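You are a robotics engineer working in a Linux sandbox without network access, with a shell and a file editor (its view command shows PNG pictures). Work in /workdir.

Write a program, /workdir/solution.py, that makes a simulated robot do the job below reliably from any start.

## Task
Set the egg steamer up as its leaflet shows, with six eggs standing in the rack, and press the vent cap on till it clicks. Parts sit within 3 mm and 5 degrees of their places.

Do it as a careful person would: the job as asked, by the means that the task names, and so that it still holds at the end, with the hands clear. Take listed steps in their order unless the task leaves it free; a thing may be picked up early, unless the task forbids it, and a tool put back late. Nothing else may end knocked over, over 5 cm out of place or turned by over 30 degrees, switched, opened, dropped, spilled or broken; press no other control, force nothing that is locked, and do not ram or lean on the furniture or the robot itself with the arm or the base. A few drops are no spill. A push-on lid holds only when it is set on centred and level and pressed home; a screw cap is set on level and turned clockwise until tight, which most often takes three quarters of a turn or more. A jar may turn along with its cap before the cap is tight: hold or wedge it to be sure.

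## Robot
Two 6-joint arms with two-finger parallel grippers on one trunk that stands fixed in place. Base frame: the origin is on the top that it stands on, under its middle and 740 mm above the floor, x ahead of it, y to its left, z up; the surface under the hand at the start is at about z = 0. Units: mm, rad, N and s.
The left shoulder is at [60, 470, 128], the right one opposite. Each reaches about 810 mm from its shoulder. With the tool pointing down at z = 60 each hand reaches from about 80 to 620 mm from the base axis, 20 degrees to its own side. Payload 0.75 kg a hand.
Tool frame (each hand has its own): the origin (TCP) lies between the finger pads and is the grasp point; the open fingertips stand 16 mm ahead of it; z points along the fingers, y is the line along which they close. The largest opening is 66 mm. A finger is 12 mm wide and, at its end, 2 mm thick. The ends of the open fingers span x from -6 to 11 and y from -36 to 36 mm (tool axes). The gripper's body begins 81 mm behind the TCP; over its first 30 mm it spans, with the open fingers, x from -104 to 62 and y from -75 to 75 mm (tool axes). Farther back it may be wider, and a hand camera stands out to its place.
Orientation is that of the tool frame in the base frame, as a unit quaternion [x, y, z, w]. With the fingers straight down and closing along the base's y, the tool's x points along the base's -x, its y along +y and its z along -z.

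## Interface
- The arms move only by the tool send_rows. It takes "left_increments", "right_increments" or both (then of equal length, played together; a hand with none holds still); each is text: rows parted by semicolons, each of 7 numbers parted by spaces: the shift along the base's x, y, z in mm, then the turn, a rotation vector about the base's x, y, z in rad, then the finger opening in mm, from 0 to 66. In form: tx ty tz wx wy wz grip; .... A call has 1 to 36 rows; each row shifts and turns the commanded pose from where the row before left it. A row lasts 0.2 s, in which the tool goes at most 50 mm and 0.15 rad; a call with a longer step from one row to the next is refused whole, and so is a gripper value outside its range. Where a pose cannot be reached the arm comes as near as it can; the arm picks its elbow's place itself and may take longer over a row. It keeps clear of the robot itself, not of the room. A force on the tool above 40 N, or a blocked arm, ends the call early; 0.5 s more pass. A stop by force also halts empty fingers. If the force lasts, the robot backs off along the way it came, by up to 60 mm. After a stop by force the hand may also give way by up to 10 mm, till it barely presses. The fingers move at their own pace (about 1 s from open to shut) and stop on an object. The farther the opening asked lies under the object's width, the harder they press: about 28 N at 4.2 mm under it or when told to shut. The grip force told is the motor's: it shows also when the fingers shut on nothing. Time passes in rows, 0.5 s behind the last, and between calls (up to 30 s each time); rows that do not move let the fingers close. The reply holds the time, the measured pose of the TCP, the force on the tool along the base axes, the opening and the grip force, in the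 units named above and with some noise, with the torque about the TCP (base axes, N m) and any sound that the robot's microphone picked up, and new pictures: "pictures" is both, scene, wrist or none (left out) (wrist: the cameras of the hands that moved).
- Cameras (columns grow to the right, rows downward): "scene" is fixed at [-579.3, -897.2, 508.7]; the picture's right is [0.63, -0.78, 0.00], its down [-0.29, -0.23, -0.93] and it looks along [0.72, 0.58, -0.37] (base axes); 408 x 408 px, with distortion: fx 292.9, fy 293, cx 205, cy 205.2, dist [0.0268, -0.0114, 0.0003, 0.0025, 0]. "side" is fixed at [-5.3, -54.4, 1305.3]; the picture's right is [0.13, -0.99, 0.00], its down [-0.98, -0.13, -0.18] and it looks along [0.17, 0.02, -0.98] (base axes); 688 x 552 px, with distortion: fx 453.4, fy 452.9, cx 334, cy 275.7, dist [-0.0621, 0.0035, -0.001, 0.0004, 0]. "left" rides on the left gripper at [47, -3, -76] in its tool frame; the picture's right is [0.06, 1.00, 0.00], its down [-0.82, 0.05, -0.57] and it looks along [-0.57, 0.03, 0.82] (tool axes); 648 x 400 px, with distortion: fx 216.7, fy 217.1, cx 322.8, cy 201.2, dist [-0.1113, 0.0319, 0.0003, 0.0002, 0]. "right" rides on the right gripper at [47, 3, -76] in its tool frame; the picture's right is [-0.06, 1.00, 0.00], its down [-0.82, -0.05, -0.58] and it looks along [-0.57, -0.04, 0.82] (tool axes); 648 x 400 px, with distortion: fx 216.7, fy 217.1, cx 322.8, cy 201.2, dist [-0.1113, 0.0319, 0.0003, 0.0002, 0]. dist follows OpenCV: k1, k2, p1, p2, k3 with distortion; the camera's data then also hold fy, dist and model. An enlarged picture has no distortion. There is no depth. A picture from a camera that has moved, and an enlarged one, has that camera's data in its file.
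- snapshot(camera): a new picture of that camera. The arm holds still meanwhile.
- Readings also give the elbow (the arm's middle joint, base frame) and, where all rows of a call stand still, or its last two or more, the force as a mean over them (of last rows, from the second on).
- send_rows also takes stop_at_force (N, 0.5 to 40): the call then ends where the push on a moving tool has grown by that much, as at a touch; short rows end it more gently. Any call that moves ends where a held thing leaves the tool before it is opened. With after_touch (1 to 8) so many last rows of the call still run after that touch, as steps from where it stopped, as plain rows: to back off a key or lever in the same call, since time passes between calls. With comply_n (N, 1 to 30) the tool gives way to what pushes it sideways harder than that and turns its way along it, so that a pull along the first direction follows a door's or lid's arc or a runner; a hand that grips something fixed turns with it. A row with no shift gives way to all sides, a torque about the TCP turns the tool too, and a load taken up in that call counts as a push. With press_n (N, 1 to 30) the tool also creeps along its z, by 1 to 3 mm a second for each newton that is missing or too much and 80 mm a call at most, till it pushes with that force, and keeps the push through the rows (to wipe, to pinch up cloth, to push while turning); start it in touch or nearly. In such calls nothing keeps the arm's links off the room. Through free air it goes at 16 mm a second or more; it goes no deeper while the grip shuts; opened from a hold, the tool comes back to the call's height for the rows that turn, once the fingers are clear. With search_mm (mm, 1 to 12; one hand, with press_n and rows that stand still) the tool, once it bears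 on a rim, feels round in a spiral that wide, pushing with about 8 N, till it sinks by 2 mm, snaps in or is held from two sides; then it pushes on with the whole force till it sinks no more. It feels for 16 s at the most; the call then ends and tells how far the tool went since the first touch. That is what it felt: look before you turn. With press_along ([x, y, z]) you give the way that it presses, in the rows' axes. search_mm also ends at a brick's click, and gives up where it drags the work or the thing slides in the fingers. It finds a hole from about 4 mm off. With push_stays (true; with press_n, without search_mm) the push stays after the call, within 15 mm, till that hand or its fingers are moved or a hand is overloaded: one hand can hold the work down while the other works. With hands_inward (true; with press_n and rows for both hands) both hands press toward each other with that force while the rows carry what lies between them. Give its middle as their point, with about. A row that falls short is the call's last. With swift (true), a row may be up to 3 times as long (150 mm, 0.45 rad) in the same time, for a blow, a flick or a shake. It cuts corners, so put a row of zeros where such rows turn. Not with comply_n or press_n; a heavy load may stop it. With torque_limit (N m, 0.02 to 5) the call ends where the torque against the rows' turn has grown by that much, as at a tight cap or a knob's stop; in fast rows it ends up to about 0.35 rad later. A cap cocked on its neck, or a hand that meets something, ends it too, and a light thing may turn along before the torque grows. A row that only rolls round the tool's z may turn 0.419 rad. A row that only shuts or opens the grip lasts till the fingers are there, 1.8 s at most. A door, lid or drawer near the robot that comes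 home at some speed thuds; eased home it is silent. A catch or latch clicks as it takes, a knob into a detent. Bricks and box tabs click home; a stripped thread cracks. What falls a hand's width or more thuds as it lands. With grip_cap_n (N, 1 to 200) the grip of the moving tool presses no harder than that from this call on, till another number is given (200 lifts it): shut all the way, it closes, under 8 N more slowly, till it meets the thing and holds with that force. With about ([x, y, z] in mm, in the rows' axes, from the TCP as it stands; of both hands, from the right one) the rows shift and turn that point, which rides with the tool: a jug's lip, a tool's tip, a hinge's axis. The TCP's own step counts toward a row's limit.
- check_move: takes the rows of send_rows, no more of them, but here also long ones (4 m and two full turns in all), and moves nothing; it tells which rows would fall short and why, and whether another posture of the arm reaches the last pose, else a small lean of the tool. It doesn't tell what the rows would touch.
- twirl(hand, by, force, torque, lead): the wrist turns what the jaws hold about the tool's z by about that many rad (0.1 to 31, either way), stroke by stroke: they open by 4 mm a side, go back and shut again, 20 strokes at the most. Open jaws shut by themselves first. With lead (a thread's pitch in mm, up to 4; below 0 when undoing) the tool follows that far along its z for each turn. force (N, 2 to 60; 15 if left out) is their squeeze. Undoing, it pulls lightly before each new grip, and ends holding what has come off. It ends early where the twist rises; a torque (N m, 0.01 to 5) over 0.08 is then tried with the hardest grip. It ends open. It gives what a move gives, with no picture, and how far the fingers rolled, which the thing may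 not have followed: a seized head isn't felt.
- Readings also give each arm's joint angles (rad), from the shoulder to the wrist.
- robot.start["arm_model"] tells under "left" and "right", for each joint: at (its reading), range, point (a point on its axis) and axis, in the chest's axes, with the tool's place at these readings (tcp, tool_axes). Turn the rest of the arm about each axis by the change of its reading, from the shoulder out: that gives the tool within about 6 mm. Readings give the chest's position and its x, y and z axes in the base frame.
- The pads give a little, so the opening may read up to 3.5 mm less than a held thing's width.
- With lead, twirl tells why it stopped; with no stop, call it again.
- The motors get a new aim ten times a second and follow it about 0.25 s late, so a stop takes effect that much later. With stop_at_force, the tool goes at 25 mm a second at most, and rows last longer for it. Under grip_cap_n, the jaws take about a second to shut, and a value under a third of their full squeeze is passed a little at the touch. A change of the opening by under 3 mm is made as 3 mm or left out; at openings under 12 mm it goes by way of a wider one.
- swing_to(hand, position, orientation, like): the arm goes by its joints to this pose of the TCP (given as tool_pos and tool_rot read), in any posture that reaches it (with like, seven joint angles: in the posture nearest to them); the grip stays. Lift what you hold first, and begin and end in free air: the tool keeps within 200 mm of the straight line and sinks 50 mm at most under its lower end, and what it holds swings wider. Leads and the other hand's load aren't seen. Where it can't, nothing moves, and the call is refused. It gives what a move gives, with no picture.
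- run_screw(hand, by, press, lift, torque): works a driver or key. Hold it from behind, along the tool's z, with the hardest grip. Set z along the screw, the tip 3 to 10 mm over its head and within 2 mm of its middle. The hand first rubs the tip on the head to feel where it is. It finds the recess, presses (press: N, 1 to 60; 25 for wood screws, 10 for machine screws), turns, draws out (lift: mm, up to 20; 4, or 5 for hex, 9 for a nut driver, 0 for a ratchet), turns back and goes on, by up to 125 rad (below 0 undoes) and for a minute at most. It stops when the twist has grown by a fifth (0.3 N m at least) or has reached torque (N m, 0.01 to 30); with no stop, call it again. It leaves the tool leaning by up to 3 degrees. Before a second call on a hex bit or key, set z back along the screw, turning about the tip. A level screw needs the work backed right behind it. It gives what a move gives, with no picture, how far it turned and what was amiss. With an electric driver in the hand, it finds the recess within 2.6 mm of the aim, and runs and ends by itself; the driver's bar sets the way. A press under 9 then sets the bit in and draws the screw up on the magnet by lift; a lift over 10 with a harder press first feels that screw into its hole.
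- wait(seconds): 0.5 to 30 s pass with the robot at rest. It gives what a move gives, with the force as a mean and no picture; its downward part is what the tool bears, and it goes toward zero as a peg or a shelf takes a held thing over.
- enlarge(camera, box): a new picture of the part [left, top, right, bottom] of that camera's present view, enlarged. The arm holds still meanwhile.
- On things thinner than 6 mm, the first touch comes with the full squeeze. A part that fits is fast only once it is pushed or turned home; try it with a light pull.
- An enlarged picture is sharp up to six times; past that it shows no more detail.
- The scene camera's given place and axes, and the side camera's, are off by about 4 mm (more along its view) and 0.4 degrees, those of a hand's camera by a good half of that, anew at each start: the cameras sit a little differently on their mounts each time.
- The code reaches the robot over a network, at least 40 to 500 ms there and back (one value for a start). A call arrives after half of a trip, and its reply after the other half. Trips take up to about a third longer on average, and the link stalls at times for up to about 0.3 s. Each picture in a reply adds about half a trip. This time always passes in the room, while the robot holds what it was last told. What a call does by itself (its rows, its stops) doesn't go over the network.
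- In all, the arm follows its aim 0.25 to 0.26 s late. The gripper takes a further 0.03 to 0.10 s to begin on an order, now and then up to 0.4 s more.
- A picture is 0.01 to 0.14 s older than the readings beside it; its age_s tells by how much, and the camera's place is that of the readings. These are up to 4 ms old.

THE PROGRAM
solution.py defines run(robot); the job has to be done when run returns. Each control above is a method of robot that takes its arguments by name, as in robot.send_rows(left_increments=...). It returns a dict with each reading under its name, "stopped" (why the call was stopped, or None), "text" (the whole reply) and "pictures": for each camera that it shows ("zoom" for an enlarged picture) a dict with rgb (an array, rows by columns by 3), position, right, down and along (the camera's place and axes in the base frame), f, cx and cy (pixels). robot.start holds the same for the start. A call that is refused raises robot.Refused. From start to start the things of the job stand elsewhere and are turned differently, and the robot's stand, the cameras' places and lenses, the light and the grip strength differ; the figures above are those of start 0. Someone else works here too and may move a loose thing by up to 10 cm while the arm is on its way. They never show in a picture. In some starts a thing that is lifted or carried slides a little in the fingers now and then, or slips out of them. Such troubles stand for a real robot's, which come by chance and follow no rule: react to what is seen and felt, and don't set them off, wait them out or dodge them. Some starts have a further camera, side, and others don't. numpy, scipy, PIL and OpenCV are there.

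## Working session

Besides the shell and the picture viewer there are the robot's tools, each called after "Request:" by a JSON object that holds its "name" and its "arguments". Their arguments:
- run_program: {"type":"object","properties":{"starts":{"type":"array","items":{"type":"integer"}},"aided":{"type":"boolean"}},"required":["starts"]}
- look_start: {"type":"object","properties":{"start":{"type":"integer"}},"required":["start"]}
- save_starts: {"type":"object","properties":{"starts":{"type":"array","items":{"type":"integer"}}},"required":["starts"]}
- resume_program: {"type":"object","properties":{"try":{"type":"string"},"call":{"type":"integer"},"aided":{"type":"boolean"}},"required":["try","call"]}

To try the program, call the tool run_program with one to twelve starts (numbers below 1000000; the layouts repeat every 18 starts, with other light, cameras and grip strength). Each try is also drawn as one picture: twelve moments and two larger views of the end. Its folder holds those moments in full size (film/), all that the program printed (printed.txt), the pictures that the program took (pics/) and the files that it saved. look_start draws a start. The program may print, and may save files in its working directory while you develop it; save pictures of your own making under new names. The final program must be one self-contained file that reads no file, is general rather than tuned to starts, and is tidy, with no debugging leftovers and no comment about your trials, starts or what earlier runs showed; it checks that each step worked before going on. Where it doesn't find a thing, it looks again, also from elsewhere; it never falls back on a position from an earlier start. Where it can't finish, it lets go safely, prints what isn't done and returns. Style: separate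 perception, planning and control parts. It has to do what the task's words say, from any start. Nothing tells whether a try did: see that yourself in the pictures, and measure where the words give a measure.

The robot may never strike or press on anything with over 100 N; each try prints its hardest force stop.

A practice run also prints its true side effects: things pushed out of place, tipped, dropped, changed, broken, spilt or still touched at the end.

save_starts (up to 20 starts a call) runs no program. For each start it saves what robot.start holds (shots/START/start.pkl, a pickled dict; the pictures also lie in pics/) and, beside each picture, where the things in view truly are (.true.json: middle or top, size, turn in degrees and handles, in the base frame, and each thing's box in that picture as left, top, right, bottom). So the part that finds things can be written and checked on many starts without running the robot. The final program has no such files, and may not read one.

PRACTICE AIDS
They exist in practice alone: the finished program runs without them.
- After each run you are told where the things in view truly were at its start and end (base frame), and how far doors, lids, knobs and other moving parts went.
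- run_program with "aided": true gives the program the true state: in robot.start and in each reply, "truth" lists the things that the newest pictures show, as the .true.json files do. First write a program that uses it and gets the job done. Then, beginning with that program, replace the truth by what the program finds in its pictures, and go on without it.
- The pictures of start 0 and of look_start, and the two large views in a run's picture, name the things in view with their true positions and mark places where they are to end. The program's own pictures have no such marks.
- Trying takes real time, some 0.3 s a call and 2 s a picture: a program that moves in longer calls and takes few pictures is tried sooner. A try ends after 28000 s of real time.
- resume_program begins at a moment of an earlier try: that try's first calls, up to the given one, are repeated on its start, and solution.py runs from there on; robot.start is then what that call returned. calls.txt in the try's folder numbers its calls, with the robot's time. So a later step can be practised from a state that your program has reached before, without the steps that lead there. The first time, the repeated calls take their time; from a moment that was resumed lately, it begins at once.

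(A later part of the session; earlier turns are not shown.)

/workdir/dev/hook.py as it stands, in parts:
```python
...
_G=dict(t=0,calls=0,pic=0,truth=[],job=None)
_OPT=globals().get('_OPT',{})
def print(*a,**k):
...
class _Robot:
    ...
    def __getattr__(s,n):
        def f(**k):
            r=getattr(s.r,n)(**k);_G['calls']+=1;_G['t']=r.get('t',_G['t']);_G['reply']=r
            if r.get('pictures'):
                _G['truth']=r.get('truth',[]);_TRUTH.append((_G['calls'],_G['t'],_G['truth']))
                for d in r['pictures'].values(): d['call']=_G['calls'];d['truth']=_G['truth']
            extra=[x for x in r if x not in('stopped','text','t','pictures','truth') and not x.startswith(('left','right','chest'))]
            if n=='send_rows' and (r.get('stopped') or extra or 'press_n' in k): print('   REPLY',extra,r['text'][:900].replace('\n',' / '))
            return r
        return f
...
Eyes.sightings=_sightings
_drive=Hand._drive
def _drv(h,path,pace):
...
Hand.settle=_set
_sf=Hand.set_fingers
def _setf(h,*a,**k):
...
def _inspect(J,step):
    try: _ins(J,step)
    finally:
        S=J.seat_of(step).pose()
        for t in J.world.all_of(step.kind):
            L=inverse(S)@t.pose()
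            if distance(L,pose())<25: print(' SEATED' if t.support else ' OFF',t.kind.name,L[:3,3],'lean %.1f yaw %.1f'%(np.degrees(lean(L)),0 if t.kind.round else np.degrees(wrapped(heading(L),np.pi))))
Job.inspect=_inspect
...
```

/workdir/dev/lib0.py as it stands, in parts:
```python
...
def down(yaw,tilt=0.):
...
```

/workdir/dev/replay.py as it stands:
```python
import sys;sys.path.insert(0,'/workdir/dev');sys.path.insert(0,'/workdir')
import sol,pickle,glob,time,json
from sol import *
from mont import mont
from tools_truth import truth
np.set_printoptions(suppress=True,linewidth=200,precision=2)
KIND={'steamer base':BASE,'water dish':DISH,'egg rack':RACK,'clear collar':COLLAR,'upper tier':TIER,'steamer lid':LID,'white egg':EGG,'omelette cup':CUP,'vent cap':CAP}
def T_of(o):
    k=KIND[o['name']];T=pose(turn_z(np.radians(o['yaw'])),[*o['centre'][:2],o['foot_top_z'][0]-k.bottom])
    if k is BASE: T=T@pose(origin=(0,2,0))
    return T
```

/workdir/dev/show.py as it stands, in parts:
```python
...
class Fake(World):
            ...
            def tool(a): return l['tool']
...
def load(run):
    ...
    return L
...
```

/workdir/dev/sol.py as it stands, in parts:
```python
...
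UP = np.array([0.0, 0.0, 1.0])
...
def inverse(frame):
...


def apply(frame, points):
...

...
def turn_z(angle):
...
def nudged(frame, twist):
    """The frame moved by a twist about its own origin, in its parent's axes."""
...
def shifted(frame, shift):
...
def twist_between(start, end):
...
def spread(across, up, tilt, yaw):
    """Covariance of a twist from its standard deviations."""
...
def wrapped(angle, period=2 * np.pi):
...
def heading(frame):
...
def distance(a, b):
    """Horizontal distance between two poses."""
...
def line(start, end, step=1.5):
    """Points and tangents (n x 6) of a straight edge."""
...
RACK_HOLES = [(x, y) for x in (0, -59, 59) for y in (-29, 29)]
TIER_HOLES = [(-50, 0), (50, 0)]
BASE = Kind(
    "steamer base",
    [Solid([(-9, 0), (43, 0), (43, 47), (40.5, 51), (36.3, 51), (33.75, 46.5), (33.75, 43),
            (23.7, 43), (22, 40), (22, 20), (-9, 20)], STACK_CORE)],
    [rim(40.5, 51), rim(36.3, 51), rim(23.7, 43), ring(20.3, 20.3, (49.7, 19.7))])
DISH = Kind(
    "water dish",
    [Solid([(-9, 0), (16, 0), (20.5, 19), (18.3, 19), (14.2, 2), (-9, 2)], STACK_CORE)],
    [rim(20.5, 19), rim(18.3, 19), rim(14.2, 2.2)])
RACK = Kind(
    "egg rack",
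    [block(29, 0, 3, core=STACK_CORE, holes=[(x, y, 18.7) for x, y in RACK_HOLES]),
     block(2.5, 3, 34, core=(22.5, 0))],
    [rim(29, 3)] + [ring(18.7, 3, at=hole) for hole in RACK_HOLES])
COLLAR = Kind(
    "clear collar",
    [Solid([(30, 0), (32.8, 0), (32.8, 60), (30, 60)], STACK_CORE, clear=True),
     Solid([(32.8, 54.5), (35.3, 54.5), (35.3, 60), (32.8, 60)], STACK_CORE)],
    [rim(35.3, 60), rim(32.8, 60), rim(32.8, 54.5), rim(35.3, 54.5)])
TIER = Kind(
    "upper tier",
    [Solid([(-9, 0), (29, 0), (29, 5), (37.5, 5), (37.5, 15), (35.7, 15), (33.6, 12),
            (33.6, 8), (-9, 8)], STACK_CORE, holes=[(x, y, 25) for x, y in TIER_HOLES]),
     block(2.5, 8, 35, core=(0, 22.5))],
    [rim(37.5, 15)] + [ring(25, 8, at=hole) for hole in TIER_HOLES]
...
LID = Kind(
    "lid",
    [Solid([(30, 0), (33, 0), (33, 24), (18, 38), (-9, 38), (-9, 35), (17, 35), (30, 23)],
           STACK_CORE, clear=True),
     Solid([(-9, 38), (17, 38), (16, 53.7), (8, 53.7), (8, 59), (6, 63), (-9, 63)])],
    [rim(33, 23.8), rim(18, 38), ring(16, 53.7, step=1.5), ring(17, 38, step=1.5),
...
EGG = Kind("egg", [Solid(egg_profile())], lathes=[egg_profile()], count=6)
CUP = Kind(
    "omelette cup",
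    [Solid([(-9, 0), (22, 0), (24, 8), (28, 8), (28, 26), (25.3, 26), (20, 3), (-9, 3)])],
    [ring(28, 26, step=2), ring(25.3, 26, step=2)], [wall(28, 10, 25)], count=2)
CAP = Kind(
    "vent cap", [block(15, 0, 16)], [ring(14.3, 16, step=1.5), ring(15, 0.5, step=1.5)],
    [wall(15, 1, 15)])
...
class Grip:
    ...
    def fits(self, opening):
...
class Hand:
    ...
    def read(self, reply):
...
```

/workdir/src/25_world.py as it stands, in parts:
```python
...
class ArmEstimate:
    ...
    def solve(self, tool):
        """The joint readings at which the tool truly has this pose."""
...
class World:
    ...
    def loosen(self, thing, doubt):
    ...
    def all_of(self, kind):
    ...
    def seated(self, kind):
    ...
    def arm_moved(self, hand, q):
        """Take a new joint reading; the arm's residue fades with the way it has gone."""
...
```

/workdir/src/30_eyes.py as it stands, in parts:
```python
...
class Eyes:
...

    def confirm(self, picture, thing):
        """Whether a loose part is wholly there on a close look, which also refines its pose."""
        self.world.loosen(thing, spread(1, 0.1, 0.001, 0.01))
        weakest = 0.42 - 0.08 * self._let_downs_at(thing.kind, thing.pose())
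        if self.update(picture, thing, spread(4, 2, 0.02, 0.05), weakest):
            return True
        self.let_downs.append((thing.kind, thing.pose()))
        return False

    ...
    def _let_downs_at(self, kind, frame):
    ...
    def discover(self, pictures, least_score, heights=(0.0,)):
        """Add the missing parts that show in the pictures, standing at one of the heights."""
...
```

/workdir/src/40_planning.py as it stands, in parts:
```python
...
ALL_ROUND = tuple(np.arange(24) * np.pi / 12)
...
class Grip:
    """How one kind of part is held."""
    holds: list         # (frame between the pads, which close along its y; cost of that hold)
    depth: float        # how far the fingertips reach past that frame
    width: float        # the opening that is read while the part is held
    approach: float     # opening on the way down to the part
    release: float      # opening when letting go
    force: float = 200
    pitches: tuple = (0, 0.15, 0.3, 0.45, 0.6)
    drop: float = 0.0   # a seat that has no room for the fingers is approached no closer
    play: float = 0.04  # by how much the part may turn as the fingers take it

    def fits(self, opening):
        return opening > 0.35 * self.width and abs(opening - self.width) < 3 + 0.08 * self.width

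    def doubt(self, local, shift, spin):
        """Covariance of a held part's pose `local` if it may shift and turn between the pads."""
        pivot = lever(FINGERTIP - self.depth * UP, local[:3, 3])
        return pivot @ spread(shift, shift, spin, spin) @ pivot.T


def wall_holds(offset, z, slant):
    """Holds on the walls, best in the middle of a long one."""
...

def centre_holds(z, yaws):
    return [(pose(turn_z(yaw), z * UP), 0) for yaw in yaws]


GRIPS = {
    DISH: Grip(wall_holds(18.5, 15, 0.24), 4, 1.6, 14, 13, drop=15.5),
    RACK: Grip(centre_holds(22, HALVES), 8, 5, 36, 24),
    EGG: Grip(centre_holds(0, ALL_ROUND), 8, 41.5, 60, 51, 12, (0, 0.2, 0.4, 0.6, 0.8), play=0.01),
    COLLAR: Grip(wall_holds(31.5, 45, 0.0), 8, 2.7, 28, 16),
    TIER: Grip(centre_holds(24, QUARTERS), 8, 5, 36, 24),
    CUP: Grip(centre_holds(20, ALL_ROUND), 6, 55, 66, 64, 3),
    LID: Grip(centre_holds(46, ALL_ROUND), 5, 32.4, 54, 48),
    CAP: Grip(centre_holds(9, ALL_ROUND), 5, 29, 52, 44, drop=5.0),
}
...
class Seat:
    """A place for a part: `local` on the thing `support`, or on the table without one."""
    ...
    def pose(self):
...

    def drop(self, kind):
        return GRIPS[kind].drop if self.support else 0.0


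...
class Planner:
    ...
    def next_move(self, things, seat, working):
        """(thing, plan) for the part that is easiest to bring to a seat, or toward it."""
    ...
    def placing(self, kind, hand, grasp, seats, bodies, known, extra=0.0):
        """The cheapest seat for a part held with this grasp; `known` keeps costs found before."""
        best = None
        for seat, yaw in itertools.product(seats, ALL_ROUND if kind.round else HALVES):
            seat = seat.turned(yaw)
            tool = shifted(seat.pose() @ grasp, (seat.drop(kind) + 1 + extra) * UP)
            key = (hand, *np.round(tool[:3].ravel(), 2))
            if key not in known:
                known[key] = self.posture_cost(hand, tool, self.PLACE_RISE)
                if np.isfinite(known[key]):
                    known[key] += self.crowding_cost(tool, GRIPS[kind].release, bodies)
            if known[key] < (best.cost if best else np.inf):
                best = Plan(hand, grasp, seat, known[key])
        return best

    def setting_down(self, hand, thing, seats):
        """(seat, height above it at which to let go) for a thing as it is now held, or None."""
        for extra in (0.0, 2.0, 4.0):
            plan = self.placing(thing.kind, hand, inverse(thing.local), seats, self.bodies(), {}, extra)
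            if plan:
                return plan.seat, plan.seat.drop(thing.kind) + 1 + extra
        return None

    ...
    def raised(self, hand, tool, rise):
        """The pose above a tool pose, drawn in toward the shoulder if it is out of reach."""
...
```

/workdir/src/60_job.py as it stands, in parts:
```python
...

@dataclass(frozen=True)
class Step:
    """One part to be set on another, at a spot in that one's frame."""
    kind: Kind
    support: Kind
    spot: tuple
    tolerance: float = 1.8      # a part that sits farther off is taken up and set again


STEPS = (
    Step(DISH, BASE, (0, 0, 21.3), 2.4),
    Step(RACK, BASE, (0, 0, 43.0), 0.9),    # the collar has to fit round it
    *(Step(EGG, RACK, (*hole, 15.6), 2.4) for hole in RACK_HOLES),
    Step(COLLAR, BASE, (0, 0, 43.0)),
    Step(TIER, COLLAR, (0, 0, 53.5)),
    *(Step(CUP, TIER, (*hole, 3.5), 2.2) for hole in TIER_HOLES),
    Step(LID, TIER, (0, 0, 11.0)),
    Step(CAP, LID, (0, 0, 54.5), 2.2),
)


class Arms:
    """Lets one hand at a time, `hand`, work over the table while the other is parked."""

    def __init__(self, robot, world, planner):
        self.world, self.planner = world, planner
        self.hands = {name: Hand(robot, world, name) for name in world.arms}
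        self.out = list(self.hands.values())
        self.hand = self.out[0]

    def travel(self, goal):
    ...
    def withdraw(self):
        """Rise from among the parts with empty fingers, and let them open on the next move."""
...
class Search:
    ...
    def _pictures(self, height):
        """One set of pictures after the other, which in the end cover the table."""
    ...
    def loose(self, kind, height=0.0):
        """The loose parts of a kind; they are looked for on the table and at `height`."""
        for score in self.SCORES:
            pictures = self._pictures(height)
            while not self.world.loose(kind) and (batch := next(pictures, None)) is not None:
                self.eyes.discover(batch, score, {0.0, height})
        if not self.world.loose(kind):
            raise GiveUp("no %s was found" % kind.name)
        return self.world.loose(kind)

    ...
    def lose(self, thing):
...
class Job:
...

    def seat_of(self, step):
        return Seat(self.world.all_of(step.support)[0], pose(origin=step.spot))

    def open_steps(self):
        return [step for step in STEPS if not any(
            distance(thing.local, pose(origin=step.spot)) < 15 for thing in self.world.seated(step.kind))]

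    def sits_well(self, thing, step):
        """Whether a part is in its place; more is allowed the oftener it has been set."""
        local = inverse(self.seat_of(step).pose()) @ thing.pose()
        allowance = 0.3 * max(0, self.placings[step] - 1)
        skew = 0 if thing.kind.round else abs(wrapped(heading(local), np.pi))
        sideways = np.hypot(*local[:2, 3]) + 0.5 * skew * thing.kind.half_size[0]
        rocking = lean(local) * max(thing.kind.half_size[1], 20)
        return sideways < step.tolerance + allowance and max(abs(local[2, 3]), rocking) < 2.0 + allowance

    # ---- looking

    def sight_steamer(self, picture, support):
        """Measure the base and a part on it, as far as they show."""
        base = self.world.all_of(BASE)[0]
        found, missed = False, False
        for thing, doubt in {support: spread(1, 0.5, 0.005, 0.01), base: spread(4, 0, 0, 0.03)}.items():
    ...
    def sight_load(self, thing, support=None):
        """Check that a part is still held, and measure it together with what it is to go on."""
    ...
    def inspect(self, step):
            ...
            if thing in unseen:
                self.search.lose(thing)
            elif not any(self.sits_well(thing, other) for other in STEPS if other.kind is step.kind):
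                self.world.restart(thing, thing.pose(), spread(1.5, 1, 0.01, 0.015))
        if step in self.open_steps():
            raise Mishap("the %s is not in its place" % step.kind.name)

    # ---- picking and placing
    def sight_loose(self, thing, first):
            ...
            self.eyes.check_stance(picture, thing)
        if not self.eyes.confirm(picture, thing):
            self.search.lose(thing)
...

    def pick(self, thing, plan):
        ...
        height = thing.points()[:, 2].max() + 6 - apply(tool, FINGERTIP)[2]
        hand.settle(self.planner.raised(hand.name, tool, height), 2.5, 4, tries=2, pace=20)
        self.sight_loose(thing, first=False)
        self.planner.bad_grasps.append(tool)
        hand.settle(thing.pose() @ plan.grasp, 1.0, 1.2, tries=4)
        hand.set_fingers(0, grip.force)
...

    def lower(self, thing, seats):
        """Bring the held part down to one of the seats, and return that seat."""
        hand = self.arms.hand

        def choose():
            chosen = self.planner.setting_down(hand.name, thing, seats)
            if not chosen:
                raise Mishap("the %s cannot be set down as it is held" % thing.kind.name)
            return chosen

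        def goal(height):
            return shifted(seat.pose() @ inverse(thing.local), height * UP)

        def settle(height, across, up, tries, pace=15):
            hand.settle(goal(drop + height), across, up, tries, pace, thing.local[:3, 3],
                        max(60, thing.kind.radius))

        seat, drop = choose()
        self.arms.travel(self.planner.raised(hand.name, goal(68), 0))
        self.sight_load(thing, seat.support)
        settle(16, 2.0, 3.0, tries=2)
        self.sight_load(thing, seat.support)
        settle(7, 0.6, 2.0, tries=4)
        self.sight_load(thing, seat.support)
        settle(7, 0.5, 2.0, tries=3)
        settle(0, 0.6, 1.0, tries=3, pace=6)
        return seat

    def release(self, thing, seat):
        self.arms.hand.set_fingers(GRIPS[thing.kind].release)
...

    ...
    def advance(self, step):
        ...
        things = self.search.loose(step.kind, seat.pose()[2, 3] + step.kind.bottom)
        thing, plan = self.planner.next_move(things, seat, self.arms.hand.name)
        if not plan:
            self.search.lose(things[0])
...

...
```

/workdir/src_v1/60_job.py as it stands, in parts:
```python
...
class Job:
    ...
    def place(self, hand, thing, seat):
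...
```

```bash
cd /workdir && cat > src/50_control.py <<'EOF'
# =============================================================================
# Control
# =============================================================================

class Mishap(Exception):
    """A step went wrong in a way that another try may mend."""


class Hand:
    """Moves one arm, making up for the sag and the friction of its joints.

    A joint stays put until its command has crossed a dead band, so each aim lies half
    that band beyond the goal. `command` is the pose that the robot is thought to hold.
    """

    SAG = (0.015, 0.0083, 0.005)            # of the pitch joints, per unit of their load
    SAG_AT_START = (0.011, 0.008, 0.0)      # less, as friction holds a sinking joint up
    STILL_ROWS = 3                          # rows in which the joints catch up
    RUN_UP = 9.0                            # height from which a pose is approached anew

    def __init__(self, robot, world, name):
        self.robot, self.world, self.name = robot, world, name
        self.arm = world.arms[name]
        self.linkage = self.arm.linkage
        self.command = self.linkage.tool(self.arm.q - self.arm.loads(self.arm.q) @ self.SAG_AT_START)
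        self.opening, self.clicks = 66.0, 0

    def _read(self, reply):
        reading = pose(Rotation.from_quat(reply[self.name + "_tool_rot"]).as_matrix(),
                       reply[self.name + "_tool_pos"])
        self.world.arm_moved(self.name, self.linkage.solve(reading))
        self.arm.opening = reply[self.name + "_width"]
        self.clicks += "click" in reply["text"].lower()
        return reading

    def _row(self, command):
        """The row that leads on to a command, in the whole steps that the robot takes."""
        step = twist_between(self.command, command)
        step = np.r_[step[:3].round(1), step[3:].round(3)]
        self.command = nudged(self.command, step)
        return "%.1f %.1f %.1f %.3f %.3f %.3f %.1f" % (*step, self.opening)

    def _send(self, commands, **options):
        """Play one row for each commanded pose; a call that is stopped is a mishap."""
        for first in range(0, len(commands), 36):
            before = self.command
            options[self.name + "_increments"] = ";".join(map(self._row, commands[first:first + 36]))
            try:
                reply = self.robot.send_rows(**options)
            except self.robot.Refused as refusal:
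                self.command = before
                raise Mishap("a move of the %s hand was refused: %s" % (self.name, refusal))
            reading = self._read(reply)
            if reply["stopped"]:
                self.command = reading
                raise Mishap("the %s hand was %s" % (self.name, reply["stopped"]))

    def _aim(self, q, sense):
        """The joint commands that bring the joints to `q` if they turn in the given senses."""
        loads = self.arm.loads(q)
        band = 1e-3 * np.array([2.4, 2.3 + 9.2 * abs(loads[1, 0]), 6.3, 2.0, 2.6, 2.6])
        return q - loads @ self.SAG + sense * band

    def _paced(self, aims, pace):
        """Poses along a path of joint commands, easing in and out; pace in mm a row."""
        corners = [self.linkage.solve(self.command)] + aims
        path = np.vstack([np.linspace(a, b, 12, endpoint=False)
                          for a, b in zip(corners, corners[1:])] + corners[-1:])
        poses = [self.linkage.tool(q) for q in path]
        steps = np.array([twist_between(a, b) for a, b in zip(poses, poses[1:])])
        sizes = np.maximum(np.linalg.norm(steps[:, :3], axis=1) / pace,
                           np.linalg.norm(steps[:, 3:], axis=1) / min(0.13, pace / 200))
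        along = np.r_[0, np.cumsum(sizes + 1e-9)]
        speeds = np.r_[0.4, np.ones(int(np.ceil(max(0, along[-1] - 1.1)))), 0.55, 0.15,
                       np.zeros(self.STILL_ROWS)]
        marks = np.cumsum(speeds) / speeds.sum() * along[-1]
        return [self.linkage.tool(q)
                for q in np.transpose([np.interp(marks, along, joint) for joint in path.T])]

    def follow(self, tools, pace):
        """Go through true tool poses, and learn from where the arm comes to rest."""
        last, aims = self.arm.q, []
        for q in map(self.arm.solve, tools):
            moving = np.abs(q - last) > 0.001
            aims.append(self._aim(q, np.sign(q - last) * moving))
            last = np.where(moving, q, last)
        self._send(self._paced(aims, pace))
        miss, most = twist_between(tools[-1], self.arm.tool()), np.repeat([2.5, 0.012], 3)
        self.command = nudged(self.command, 0.4 * np.clip(miss, -most, most))

    def straight(self, goal, pace=15.0):
        """Go to a true tool pose along a straight line."""
        start = self.arm.tool()
        way = twist_between(start, goal)
        shares = np.linspace(0, 1, 2 + int(np.linalg.norm(way[:3]) / 20))[1:]
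        self.follow([nudged(start, share * way) for share in shares], pace)

    def settle(self, goal, across, up, tries, pace=15.0, point=(0, 0, 0)):
        """Come down to a pose, anew if need be, till `point` (tool frame) is close to its place."""
        self.straight(goal, pace)
        for _ in range(tries - 1):
            miss = apply(self.arm.tool(), point) - apply(goal, point)
            if np.hypot(*miss[:2]) < across and abs(miss[2]) < up:
                break
            self.follow([shifted(goal, self.RUN_UP * UP), goal], pace)

    def circle(self, goal, radius):
        """Move once round a pose on a small level circle."""
        angles = np.arange(7) * np.pi / 3
        self.follow([shifted(goal, turn_z(angle) @ (radius, 0, 0)) for angle in angles] + [goal], 2.5)

    def set_fingers(self, opening, force=200):
        self.opening = opening
        self._send([self.command], grip_cap_n=force)

    def press(self, force):
        """Push straight down with a force for some seconds."""
        before = self.arm.tool()
        self._send([self.command] * 15, press_n=force, press_along=[0, 0, -1])
        self.command = nudged(self.command, twist_between(before, self.arm.tool()))


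EOF
python - <<'EOF'
import re
p='src/40_planning.py';s=open(p).read()
s=s.replace('''def centre_holds(z, yaws):
    return [(pose(turn_z(yaw), z * UP), 0) for yaw in yaws]
''','''def centre_holds(z, yaws):
    return [(pose(turn_z(yaw), z * UP), 0) for yaw in yaws]


def rim_holds(radius, z):
    """Holds on the wall of a round part, which a grip across would squeeze out of shape."""
    return [(pose(turn_z(yaw)) @ pose(origin=(0, side * radius, z)), 0)
            for yaw in ALL_ROUND[::2] for side in (-1, 1)]
''')
s=s.replace("CUP: Grip(centre_holds(20, ALL_ROUND), 6, 55, 66, 64, 3),","CUP: Grip(rim_holds(26.6, 21), 4, 2.8, 20, 14),")
s=s.replace("    drop: float = 0.0   # a seat that has no room for the fingers is approached no closer","    drop: float = 1.0   # height above its seat at which the part is let go")
s=s.replace("DISH: Grip(wall_holds(18.5, 15, 0.24), 4, 1.6, 14, 13, drop=15.5),","DISH: Grip(wall_holds(18.5, 15, 0.24), 4, 1.6, 14, 13, drop=16.5),")
s=s.replace("COLLAR: Grip(wall_holds(31.5, 45, 0.0), 8, 2.7, 28, 16),","COLLAR: Grip(wall_holds(31.5, 45, 0.0), 8, 2.7, 28, 16, drop=-0.5),")
s=s.replace("CAP: Grip(centre_holds(9, ALL_ROUND), 5, 29, 52, 44, drop=5.0),","CAP: Grip(centre_holds(9, ALL_ROUND), 5, 29, 52, 44, drop=6.0),")
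s=s.replace("return GRIPS[kind].drop if self.support else 0.0","return GRIPS[kind].drop if self.support else 0.5")
s=s.replace("(seat.drop(kind) + 1 + extra)","(seat.drop(kind) + extra)").replace("plan.seat.drop(thing.kind) + 1 + extra","plan.seat.drop(thing.kind) + extra")
s=s.replace('''    def drop(self, kind):
''','''    def misfit(self, thing, height=0.0):
        """How far a thing is from `height` above this seat: sideways, and up or down."""
        kind, local = thing.kind, inverse(shifted(self.pose(), height * UP)) @ thing.pose()
        skew = 0 if kind.round else abs(wrapped(heading(local), np.pi))
        rises = apply(local, kind.skin)[:, 2] - kind.skin[:, 2]
        return np.array([np.hypot(*local[:2, 3]) + 0.5 * skew * kind.half_size[0], np.abs(rises).max()])

    def drop(self, kind):
''')
open(p,'w').write(s)

p='src/60_job.py';s=open(p).read()
a=s.index('@dataclass(frozen=True)');b=s.index('class Arms:')
s=s[:a]+'''@dataclass(frozen=True)
class Step:
    """One part to be set on another, at a spot in that one's frame."""
    kind: Kind
    support: Kind
    spot: tuple
    tolerance: tuple = (1.9, 2.2)   # sideways and up: a part farther off is set again


STEPS = (
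    Step(DISH, BASE, (0, 0, 21.3), (3.0, 4.5)),
    Step(RACK, BASE, (0, 0, 43.0), (0.9, 2.2)),     # the collar has to fit round it
    *(Step(EGG, RACK, (*hole, 15.6), (2.4, 2.8)) for hole in RACK_HOLES),
    Step(COLLAR, BASE, (0, 0, 43.0), (1.9, 1.8)),
    Step(TIER, COLLAR, (0, 0, 53.5)),
    *(Step(CUP, TIER, (*hole, 3.5), (2.2, 2.4)) for hole in TIER_HOLES),
    Step(LID, TIER, (0, 0, 11.0)),
    Step(CAP, LID, (0, 0, 54.5), (2.2, 2.5)),
)


'''+s[b:]
s=s.replace('''        """The loose parts of a kind; they are looked for on the table and at `height`."""
        for score in self.SCORES:
            pictures = self._pictures(height)
            while not self.world.loose(kind) and (batch := next(pictures, None)) is not None:
                self.eyes.discover(batch, score, {0.0, height})
''','''        """The loose parts of a kind; missing ones are looked for on the table and at `height`."""
        wanted = kind.count if self.lead is not None else len(self.world.seated(kind)) + 1
        for score in self.SCORES:
            pictures = self._pictures(height)
            while len(self.world.all_of(kind)) < wanted and (batch := next(pictures, None)) is not None:
                self.eyes.discover(batch, score, {0.0, height})
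''')
a=s.index('    def seat_of(self, step):');b=s.index('    # ---- looking')
s=s[:a]+'''    def seat_of(self, step):
        spot = np.array(step.spot, float)
        if step.kind is COLLAR:     # midway in the groove between the base's wall and the rack
            spot[:2] = self.world.all_of(RACK)[0].local[:2, 3] / 2
        return Seat(self.world.all_of(step.support)[0], pose(origin=spot))

    def open_steps(self):
        return [step for step in STEPS if not any(
            distance(thing.local, pose(origin=step.spot)) < 15 for thing in self.world.seated(step.kind))]

    def sits_well(self, thing, step):
        """Whether a part is in its place; more is allowed the oftener it has been set."""
        allowance = 0.3 * max(0, self.placings[step] - 1)
        return (self.seat_of(step).misfit(thing) - allowance < step.tolerance).all()

'''+s[b:]
s=s.replace("hand.settle(self.planner.raised(hand.name, tool, height), 2.5, 4, tries=2, pace=20)","hand.straight(self.planner.raised(hand.name, tool, height), 20)")
s=s.replace("hand.settle(thing.pose() @ plan.grasp, 1.0, 1.2, tries=4)","hand.settle(thing.pose() @ plan.grasp, 1.2, 1.5, tries=3)")
s=s.replace("if not self.eyes.confirm(picture, thing):","if not self.eyes.confirm(picture, thing, first):")
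a=s.index('    def lower(self, thing, seats):');b=s.index('    def release(self')
s=s[:a]+'''    def lower(self, thing, seats):
        """Bring the held part down to one of the seats, and return that seat."""
        hand = self.arms.hand
        chosen = self.planner.setting_down(hand.name, thing, seats)
        if not chosen:
            raise Mishap("the %s cannot be set down as it is held" % thing.kind.name)
        seat, drop = chosen

        def goal(height):
            return shifted(seat.pose() @ inverse(thing.local), (drop + height) * UP)

        self.arms.travel(self.planner.raised(hand.name, goal(68), 0))
        self.sight_load(thing, seat.support)
        for _ in range(4):
            hand.straight(goal(16))
            self.sight_load(thing, seat.support)
            hand.settle(goal(0), 0.5, 1.3, tries=4, pace=8, point=thing.local[:3, 3])
            self.sight_load(thing, seat.support)
            if drop < 0 and seat.misfit(thing)[1] > 1.6:    # it rests on an edge
                hand.circle(goal(0), 1.2)
                self.sight_load(thing, seat.support)
            if not seat.support or (seat.misfit(thing, max(0, drop)) < (1.0, 2.5)).all():
                break
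        return seat

'''+s[b:]
s=s.replace('''        else:
            self.search.lose(thing)
            self.arms.withdraw()

    # ---- the steps''','''        else:
            self.search.lose(thing)
            hand.set_fingers(GRIPS[thing.kind].release)
            self.arms.withdraw()

    # ---- the steps''')
s=s.replace('''        thing, plan = self.planner.next_move(things, seat, self.arms.hand.name)
''','''        nearest = min(things, key=lambda thing: distance(thing.pose(), seat.pose()))
        if distance(nearest.pose(), seat.pose()) < 2 * step.kind.radius + 10:
            things = [nearest]      # it is in the way of any other
        thing, plan = self.planner.next_move(things, seat, self.arms.hand.name)
''')
open(p,'w').write(s)

p='src/30_eyes.py';s=open(p).read()
s=s.replace('''    def confirm(self, picture, thing):
        """Whether a loose part is wholly there on a close look, which also refines its pose."""
        self.world.loosen(thing, spread(1, 0.1, 0.001, 0.01))
        weakest = 0.42 - 0.08 * self._let_downs_at(thing.kind, thing.pose())
''','''    def confirm(self, picture, thing, first):
        """Whether a loose part is wholly there on a close look, which also refines its pose."""
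        self.world.loosen(thing, spread(1, 0.1, 0.001, 0.01))
        weakest = (0.40 if first else 0.30) - 0.08 * self._let_downs_at(thing.kind, thing.pose())
''')
open(p,'w').write(s)

p='dev/hook.py';s=open(p).read()
a=s.index('_drive=Hand._drive');b=s.index('_sf=Hand.set_fingers')
s=s[:a]+'''_follow=Hand.follow
def _drv(h,tools,pace):
    T0=h.arm.tool();_follow(h,tools,pace)
    _MOV.append(dict(h=h.name,q=h.arm.q.copy(),n=len(tools),pace=pace,err=twist_between(tools[-1],h.arm.tool()),way=twist_between(T0,tools[-1]),F=_G['reply'][h.name+'_contact_force'],t=_G['t'],call=_G['calls']))
Hand.follow=_drv
_settle=Hand.settle
def _set(h,goal,across,up,tries,pace=15.,point=(0,0,0)):
    c=_G['calls'];_settle(h,goal,across,up,tries,pace,point);e=twist_between(goal,h.arm.tool())
    print('      settle %.1f/%.1f calls %d'%(across,up,_G['calls']-c),apply(h.arm.tool(),point)-apply(goal,point),np.degrees(e[3:]),'F',_G['reply'].get(h.name+'_contact_force'))
Hand.settle=_set
_mf=Seat.misfit
def _misfit(s,t,height=0.):
    r=_mf(s,t,height)
    if t.holder: print('      misfit',t.kind.name,r,(inverse(s.pose())@t.pose())[:3,3])
    return r
Seat.misfit=_misfit
if _OPT.get('skip'): STEPS=tuple(x for x in STEPS if x.kind.name not in _OPT['skip'])
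'''+s[b:]
s=s.replace("""'lean %.1f yaw %.1f'%""","""J.seat_of(step).misfit(t),'lean %.1f yaw %.1f'%""")
s=s.replace("if n=='send_rows' and (r.get('stopped') or extra or 'press_n' in k): print('   REPLY',extra,r['text'][:900].replace('\\n',' / '))","if n=='send_rows' and (r.get('stopped') or extra or 'press_n' in k): print('   REPLY',extra,' / '.join(x for x in r['text'].split('\\n') if not any(w in x for w in('elbow','joint a','chest','_rot','torque'))) [:700])")
open(p,'w').write(s)
EOF
echo "_OPT={'skip':['egg']}" > dev/o_noegg.py; ./build.sh dev/o_noegg.py dev/hook.py && python -c "import solution"
```

```text
(no output)
```

Request:
{"name": "run_program", "arguments": {"starts": [3,10], "aided": true}}

```text
start 3: the program ran to its end; ended at 1819 s after 783 calls; force stops 0; side effects: steamer lid is still touched; picture: runs/023_start3/film.png
truly, at the start (base frame, mm): steamer base middle [283.0, 0.0, 26.0], turned -90.0 degrees; water dish middle [260.0, 190.0, 10.0], turned 178.0 degrees; egg rack middle [446.0, 257.0, 17.0], turned -91.0 degrees; clear collar middle [248.0, -240.0, 30.0], turned 74.0 degrees; upper tier middle [434.0, -246.0, 18.0], turned -89.0 degrees; omelette cup middle [107.0, -337.0, 13.0], turned 95.0 degrees; omelette cup middle [313.0, -444.0, 13.0], turned 70.0 degrees; steamer lid middle [455.0, 0.0, 32.0], turned -90.0 degrees; white egg middle [295.0, 464.0, 36.0], turned 2.0 degrees; white egg middle [354.0, 466.0, 36.0], turned 2.0 degrees; white egg middle [529.0, 426.0, 28.0], turned -26.0 degrees; white egg middle [279.0, 294.0, 28.0], turned 87.0 degrees; white egg middle [105.0, 274.0, 28.0], turned -37.0 degrees; white egg middle [201.0, 298.0, 28.0], turned -159.0 degrees; vent cap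 middle [300.0, -523.0, 8.0], turned -33.0 degrees; steamer leaflet middle [639.0, 0.0, 133.0], turned -90.0 degrees
truly, at the end (base frame, mm): steamer base middle [282.0, 0.0, 26.0], turned -90.0 degrees; water dish middle [284.0, 1.0, 31.0], turned -90.0 degrees; egg rack middle [285.0, 0.0, 60.0], turned -90.0 degrees; clear collar middle [285.0, 0.0, 73.0], turned 90.0 degrees; upper tier middle [283.0, 38.0, 118.0], turned -89.0 degrees; omelette cup middle [284.0, -12.0, 115.0], turned -62.0 degrees; omelette cup middle [265.0, 82.0, 127.0], turned -21.0 degrees; steamer lid middle [287.0, 14.0, 180.0], turned -70.0 degrees; white egg middle [295.0, 464.0, 36.0], turned 2.0 degrees; white egg middle [354.0, 466.0, 36.0], turned 2.0 degrees; white egg middle [529.0, 426.0, 28.0], turned -26.0 degrees; white egg middle [279.0, 294.0, 28.0], turned 87.0 degrees; white egg middle [105.0, 274.0, 28.0], turned -37.0 degrees; white egg middle [201.0, 298.0, 28.0], turned -159.0 degrees; vent cap middle [284.0, 11.0, 212.0], turned 55.0 degrees; whipper bowl middle [280.0, 695.0, 38.0], turned -90.0 degrees
Trying again, as the clear collar is not in its place.
Trying again, as the clear collar is not in its place.
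Trying again, as the clear collar is not in its place.
Trying again, as the clear collar is not in its place.
Trying again, as the upper tier is not in its place.
Trying again, as the upper tier is not in its place.
Trying again, as the upper tier is not in its place.
Trying again, as the upper tier is not in its place.
Trying again, as the omelette cup is not in its place.
Trying again, as the omelette cup is not in its place.
Trying again, as the steamer is not where it was.
Trying again, as the steamer is not where it was.
Trying again, as the vent cap is not where it was seen.
Trying again, as the vent cap is not in its place.
Trying again, as the steamer is not where it was.
Trying again, as the vent cap cannot be set down as it is held.
Trying again, as the vent cap cannot be set down as it is held.
Trying again, as the vent cap cannot be set down as it is held.
Trying again, as the vent cap cannot be set down as it is held.
Trying again, as the vent cap cannot be set down as it is held.
Trying again, as the vent cap cannot be set down as it is held.
Stopped, as the vent cap could not be set in its place. Not done: vent cap.
cpu 326 t 1818 calls 783

start 10: the program ran to its end; ended at 1170 s after 576 calls; force stops 0; side effects: steamer lid is still touched; picture: runs/023_start10/film.png
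truly, at the start (base frame, mm): steamer base middle [243.0, 9.0, 26.0], turned 176.0 degrees; water dish middle [177.0, 214.0, 10.0], turned 87.0 degrees; egg rack middle [377.0, 225.0, 17.0], turned -103.0 degrees; clear collar middle [178.0, -212.0, 30.0], turned 1.0 degrees; upper tier middle [500.0, -364.0, 18.0], turned -20.0 degrees; omelette cup middle [277.0, -339.0, 13.0], turned -57.0 degrees; omelette cup middle [278.0, -483.0, 13.0], turned -52.0 degrees; steamer lid middle [450.0, -69.0, 32.0], turned -90.0 degrees; white egg middle [290.0, 443.0, 36.0], turned -2.0 degrees; white egg middle [349.0, 441.0, 36.0], turned -2.0 degrees; white egg middle [98.0, 327.0, 22.0], turned 41.0 degrees; white egg middle [287.0, 385.0, 36.0], turned -2.0 degrees; white egg middle [175.0, 394.0, 28.0], turned 15.0 degrees; white egg middle [414.0, 524.0, 28.0], turned -94.0 degrees; vent cap middle [202.0, -430.0, 8.0], turned 99.0 degrees; wooden egg stand middle [348.0, 412.0, 11.0], turned -2.0 degrees
truly, at the end (base frame, mm): steamer base middle [243.0, 10.0, 26.0], turned 176.0 degrees; water dish middle [243.0, 8.0, 31.0], turned 177.0 degrees; egg rack middle [243.0, 8.0, 60.0], turned -4.0 degrees; clear collar middle [244.0, 8.0, 73.0], turned -3.0 degrees; upper tier middle [244.0, 7.0, 114.0], turned -3.0 degrees; omelette cup middle [294.0, 6.0, 113.0], turned -66.0 degrees; omelette cup middle [189.0, 10.0, 116.0], turned -55.0 degrees; steamer lid middle [244.0, 8.0, 176.0], turned 12.0 degrees; white egg middle [290.0, 443.0, 36.0], turned -2.0 degrees; white egg middle [349.0, 441.0, 36.0], turned -2.0 degrees; white egg middle [98.0, 327.0, 22.0], turned 41.0 degrees; white egg middle [287.0, 385.0, 36.0], turned -2.0 degrees; white egg middle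 [175.0, 394.0, 28.0], turned 15.0 degrees; white egg middle [414.0, 524.0, 28.0], turned -94.0 degrees; vent cap middle [244.0, 8.0, 206.0], turned -70.0 degrees; whipper bowl middle [280.0, 695.0, 38.0], turned -90.0 degrees
Trying again, as the upper tier is not where it was seen.
Trying again, as the upper tier is not in its place.
Trying again, as the upper tier is not in its place.
Trying again, as the upper tier is not in its place.
Trying again, as the upper tier is not in its place.
Trying again, as the upper tier is not in its place.
Trying again, as the upper tier is not in its place.
Trying again, as the upper tier is not in its place.
Trying again, as the omelette cup is not in its place.
Trying again, as the fingers did not close on the omelette cup as they should.
Trying again, as the fingers did not close on the omelette cup as they should.
Trying again, as the fingers did not close on the omelette cup as they should.
Trying again, as the omelette cup is not in its place.
Trying again, as the omelette cup is not in its place.
Trying again, as the omelette cup is not in its place.
Trying again, as the omelette cup is not in its place.
Trying again, as the omelette cup is not in its place.
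Trying again, as the vent cap is not in its place.
Trying again, as the steamer is not where it was.
Trying again, as the vent cap cannot be set down as it is held.
Trying again, as the vent cap cannot be set down as it is held.
Trying again, as the vent cap cannot be set down as it is held.
Trying again, as the vent cap cannot be set down as it is held.
Trying again, as the vent cap cannot be set down as it is held.
Trying again, as the vent cap cannot be set down as it is held.
Trying again, as the vent cap cannot be set down as it is held.
Stopped, as the vent cap could not be set in its place. Not done: vent cap.
cpu 262 t 1170 calls 576
```

```bash
cd /workdir && W=140 dev/lg 023_start10 0 190 'Trying|PLAN|fingers \(0|SEATED|OFF|settle|misfit' | cut -c1-100 | head -90
```

```text
 17 PLAN dish [181 217 0] left cost 13.6 tilt 0.24 
 29 settle 1.2/1.5 calls 1 [-0.1 0.3 0.4] [0.1 0.1 0] F [1.6, -0.9, 4.0]
 30 fingers (0, 200) 1.4 29.0
 38 settle 0.5/1.3 calls 2 [-0.3 0.1 -0.2] [0 0.1 0.3] F [-0.3, -1.9, 3.3]
 39 misfit dish [0.5 0.3] [-0.2 0.1 16.7]
 43 SEATED dish [-0.1 0.1 -0.4] [0.5 0.7] lean 0.3 yaw 0.5
 43 PLAN rack [380 225 0] left cost 2.0 tilt 0.00 
 49 settle 1.2/1.5 calls 1 [0.4 0.1 0.5] [0 0.2 0] F [1.3, -1.2, 3.7]
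 50 fingers (0, 200) 5.2 28.4
 60 settle 0.5/1.3 calls 4 [-0.8 0.1 -0.3] [-0.1 -0.1 -0.2] F [0.3, -2.1, 3.6]
 61 misfit rack [1 0.7] [0.7 0.1 0.8]
 66 settle 0.5/1.3 calls 3 [0.3 -0.1 -0.2] [0 0 -0.1] F [-0.1, 0.8, 3.3]
 67 misfit rack [0.3 0.3] [-0.3 0.1 0.7]
 71 SEATED rack [-0.4 0.2 -0.2] [0.5 0.5] lean 0.2 yaw 0.1
 71 PLAN collar [180 -212 0] right cost 5.0 tilt 0.00 
 84 settle 1.2/1.5 calls 1 [-0.4 0.2 -0.5] [-0.1 0.1 -0.1] F [0.5, -0.4, 4.5]
 85 fingers (0, 200) 3.1 28.9
 93 settle 0.5/1.3 calls 2 [0.1 -0.1 0.4] [0 -0.1 -0.1] F [-0.2, -0.6, 6.6]
 94 misfit collar [0.3 1.6] [0.1 0.2 0.7]
 94 misfit collar [0.3 1.6] [0.1 0.2 0.7]
 98 SEATED collar [0.1 -0.3 -0.1] [0.5 0.8] lean 0.3 yaw 0.2
 98 PLAN tier [502 -365 0] right cost 1.9 tilt 0.00 
 103 Trying again, as the tier is not where it was seen.
 107 PLAN tier [427 -420 1] right cost 1.9 tilt 0.00 
 113 settle 1.2/1.5 calls 1 [-0.4 -0.5 0.1] [0.1 -0.1 0] F [1.1, -0.6, 3.1]
 114 fingers (0, 200) 5.2 28.8
 123 settle 0.5/1.3 calls 3 [0.1 0.2 0.4] [0 0 0] F [-1.2, -5.5, 4.2]
 124 misfit tier [0.5 0.5] [0.3 -0.2 1]
 128 OFF tier [-0.5 -1.3 -1.6] [1.5 4.1] lean 1.4 yaw 0.1
 128 Trying again, as the tier is not in its place.
 129 PLAN tier [244 7 96] right cost 2.0 tilt 0.02 
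 135 settle 1.2/1.5 calls 1 [0.8 0 1.2] [-0.1 -0.1 -0.3] F [6.4, 14.7, 2.2]
 136 fingers (0, 200) 5.2 28.8
 144 settle 0.5/1.3 calls 2 [0.2 0.4 -0.6] [0.3 -0.1 0.2] F [4.8, 14.2, 6.1]
 145 misfit tier [0.6 1.5] [0 -0.4 0.5]
 149 OFF tier [-0.4 -1.3 -1.4] [1.4 4] lean 1.4 yaw -0.0
 149 Trying again, as the tier is not in its place.
 150 PLAN tier [244 7 96] right cost 2.0 tilt 0.02 
 156 settle 1.2/1.5 calls 1 [0.1 0.2 1.3] [-0.2 -0.1 -0.1] F [5.8, 14.2, 2.5]
 157 fingers (0, 200) 5.2 29.2
 165 settle 0.5/1.3 calls 2 [-0.3 0.3 -0.4] [0.1 0.1 0.1] F [-0.7, -4.7, 3.5]
 166 misfit tier [0.8 2] [0.6 -0.2 0.8]
 170 OFF tier [-0.4 -1.5 -1.2] [1.6 3.7] lean 1.4 yaw 0.0
 170 Trying again, as the tier is not in its place.
 171 PLAN tier [244 6 96] right cost 2.1 tilt 0.02 
 177 settle 1.2/1.5 calls 1 [-0.2 0.3 -0.1] [0.2 0 0.1] F [5.8, 14.1, 2.2]
 178 fingers (0, 200) 5.2 29.0
 186 settle 0.5/1.3 calls 2 [-0.1 -0.2 -0.1] [0 -0.1 -0.1] F [1.0, 0.8, 6.2]
 187 misfit tier [0.4 0.5] [0.1 0.2 0.8]
```

```bash
cd /workdir && dev/lg 023_start10 116 128 | cut -c1-120; python dev/show.py 023_start10 124 128
```

```text
 116 #116 right tier held sc 0.77 wk 0.73 seen 0.41 [-1.4 0.5 -0.2] [0.2 -0.4 0]
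 116 #116 right tier held wide sc 0.76 wk 0.67 seen 0.41 [-1.8 0.5 0.7] [0.5 -0.1 0.1]
 116 -> tier | err [0.1 0.1 0.7] lean 0 tt 0 ye -0.4
 118 #118 right tier held sc 0.64 wk 0.57 seen 0.41 [0.2 -0.1 0] [0.2 0 -0.2]
 118 #118 right tier held wide sc 0.75 wk 0.67 seen 0.41 [-0.2 0 0.1] [0.1 1.1 0.2]
 118 -> tier | err [1.4 0.4 1.6] lean 1 tt 1 ye -0.4
 118 #118 right collar sc 0.67 wk 0.57 seen 0.17 [0.3 0.3 -0.2] [0.1 -0.2 -0.1]
 118 #118 right collar wide sc 0.67 wk 0.57 seen 0.17 [0.3 0.4 -0.2] [0.1 -0.3 -0.3]
 118 -> collar | err [1.6 0.1 -0.3] lean 0 tt 0 ye 0.3
 120 #120 right tier held sc 0.74 wk 0.69 seen 0.41 [0 0 -0.1] [0 0 0.1]
 120 #120 right tier held wide sc 0.74 wk 0.69 seen 0.41 [-0.1 0 -0.1] [0 0 0.1]
 120 -> tier | err [1 0.1 1.1] lean 1 tt 1 ye 0.1
 123 settle 0.5/1.3 calls 3 [0.1 0.2 0.4] [0 0 0] F [-1.2, -5.5, 4.2]
 124 #124 right tier held sc 0.69 wk 0.64 seen 0.41 [0 -0.2 0.4] [0 -0.1 -0.3]
 124 #124 right tier held wide sc 0.74 wk 0.68 seen 0.41 [-0.4 0 -0.4] [0 0.3 0.1]
 124 -> tier | err [1 0.3 0.8] lean 0 tt 0 ye 0.4
 124 misfit tier [0.5 0.5] [0.3 -0.2 1]
 125 fingers (24,) 24.1 0.0
 128 #128 right collar sc 0.56 wk 0.48 seen 0.19 [0.5 1.7 2.5] [0.3 -0.1 -0.2]
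 128 #128 right collar wide sc 0.65 wk 0.53 seen 0.19 [0.6 1.6 3] [0.3 -0.2 -0.5]
 128 -> collar | err [1.8 1 1] lean 1 tt 0 ye -0.1
 128 #128 right tier sc 0.75 wk 0.70 seen 0.84 [-0.5 -1.2 -1.7] [-1 1.2 0.1]
 128 #128 right tier wide sc 0.76 wk 0.69 seen 0.85 [-0.5 -1.3 -1.4] [-1.8 1.4 0.2]
 128 -> tier | err [1.2 0 -0.5] lean 1 tt 0 ye 0.0
 128 OFF tier [-0.5 -1.3 -1.6] [1.5 4.1] lean 1.4 yaw 0.1
 128 Trying again, as the tier is not in its place.
```

View /workdir/tmp/m0.png

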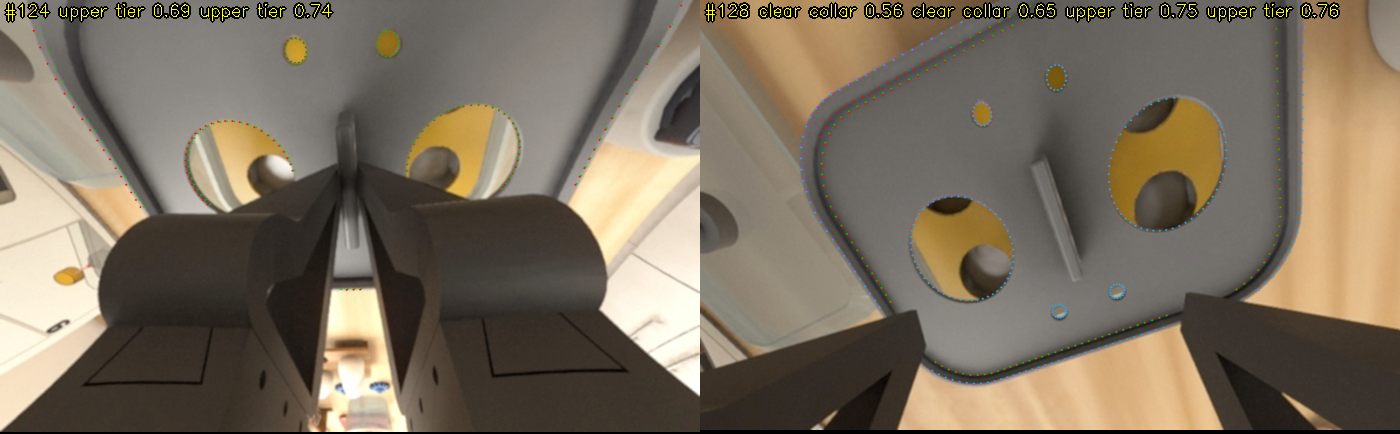

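```bash
cd /workdir && cat dev/carve.py | head -50; python - <<'EOF'
import pickle,glob,collections
c=collections.Counter()
for f in glob.glob('runs/0[12][63]*/fits.pkl'):
    L,P,T=pickle.load(open(f,'rb'))
    for n,k,h in {(l['n'],l['kind'],l['held']) for l in L if l['score'] and l['score']>.55 and l['cam']!='side' and l['known']}: c[k,h]+=1
print(c)
EOF
```

```text
"""carve.py kind runs... : edge evidence over (offset, z) for rings round a part's core, at logged poses"""
import sys;sys.path.insert(0,'/workdir/dev')
from show import *
def evidence(l,p,T,rs,zs,core,at=(0,0)):
    g,noise=edge_field(p.rgb,.8);F=direction_field(g,noise*1.5)
    C=inverse(l['camT'])@T;fk=Fake(l)
    e0=ring(max(np.mean(rs),1),0,core,at,step=3 if core[0] else max(np.mean(rs),1)/12);n=np.c_[e0[:,4],-e0[:,3]];b=e0[:,:2]-n*max(np.mean(rs),1)
    num=np.zeros((len(zs),len(rs)));den=num.copy()
    for i,z in enumerate(zs):
        P=np.dstack([b[None]+rs[:,None,None]*n[None],np.full((len(rs),len(b),1),z)])
        c=apply(C,P);u=p.project(c);t=unit(p.project(apply(C,P+.01*e0[:,3:]))-u)
        ok=p.shows(c)
        if fk.arms: ok&=~fk.behind_fingers(l['cam'],apply(T,P[len(rs)//2]))
        # ridge of the gradient across the edge
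        nn=np.dstack([-t[...,1],t[...,0]])
        def across(d):
            s=sample(g,u+d*nn);return np.linalg.norm(s[...,:3]*nn[...,:1]+s[...,3:]*nn[...,1:],axis=2)
        h=across(0);r=np.maximum(h-np.maximum(across(-1.5),across(1.5)),0);r=r/(r+.5*noise)
        w=ok*p.focal[0]/np.maximum(c[...,2],30)
        num[i]=(r*w).sum(1);den[i]=w.sum(1)
    return num,den
def plot(M,rs,zs,k=6):
    im=cv2.applyColorMap(np.uint8(np.clip(M/M.max(),0,1)*255),cv2.COLORMAP_INFERNO)[::-1];im=cv2.resize(im,None,fx=k,fy=k,interpolation=cv2.INTER_CUBIC).copy()
    from scipy.ndimage import maximum_filter
    pk=np.argwhere((M==maximum_filter(M,5))&(M>.45*M.max()));pk=sorted(pk,key=lambda a:-M[tuple(a)])[:14]
    for i,j in pk:
        print('   r %.2f z %.2f  %.2f'%(rs[j],zs[i],M[i,j]));cv2.putText(im,'%.1f,%.1f'%(rs[j],zs[i]),(j*k+6,(len(zs)-1-i)*k),0,.4,(255,255,255),1)
    return im
if __name__=='__main__':
    kind=sys.argv[1];r0,r1,z0,z1=map(float,sys.argv[2].split(','));core=(0,0) if 'o' in sys.argv[3] else STACK_CORE
    at=eval(sys.argv[3][1:]) if len(sys.argv[3])>1 else (0,0)
    rs=np.arange(r0,r1,.25);zs=np.arange(z0,z1,.25);N=D=0
    for run in sys.argv[4:]:
        for l in load(run):
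            if l['kind']==kind and l['T'] is not None and l['score']>.45 and l['cam']!='side':
                n,d=evidence(l,pic(l),l['T'],rs,zs,core,at);N=N+n;D=D+d
    cv2.imwrite('/workdir/tmp/c_%s_%s.png'%(kind.split()[-1],sys.argv[3][0]),plot(N/np.maximum(D,1e-9),rs,zs,4))
Counter({('steamer base', False): 263, ('upper tier', False): 248, ('egg rack', False): 184, ('egg', True): 119, ('egg', False): 113, ('lid', False): 99, ('clear collar', False): 99, ('water dish', False): 97, ('omelette cup', True): 94, ('upper tier', True): 74, ('clear collar', True): 73, ('omelette cup', False): 70, ('egg rack', True): 56, ('water dish', True): 34, ('vent cap', False): 14, ('lid', True): 12, ('vent cap', True): 12})
```

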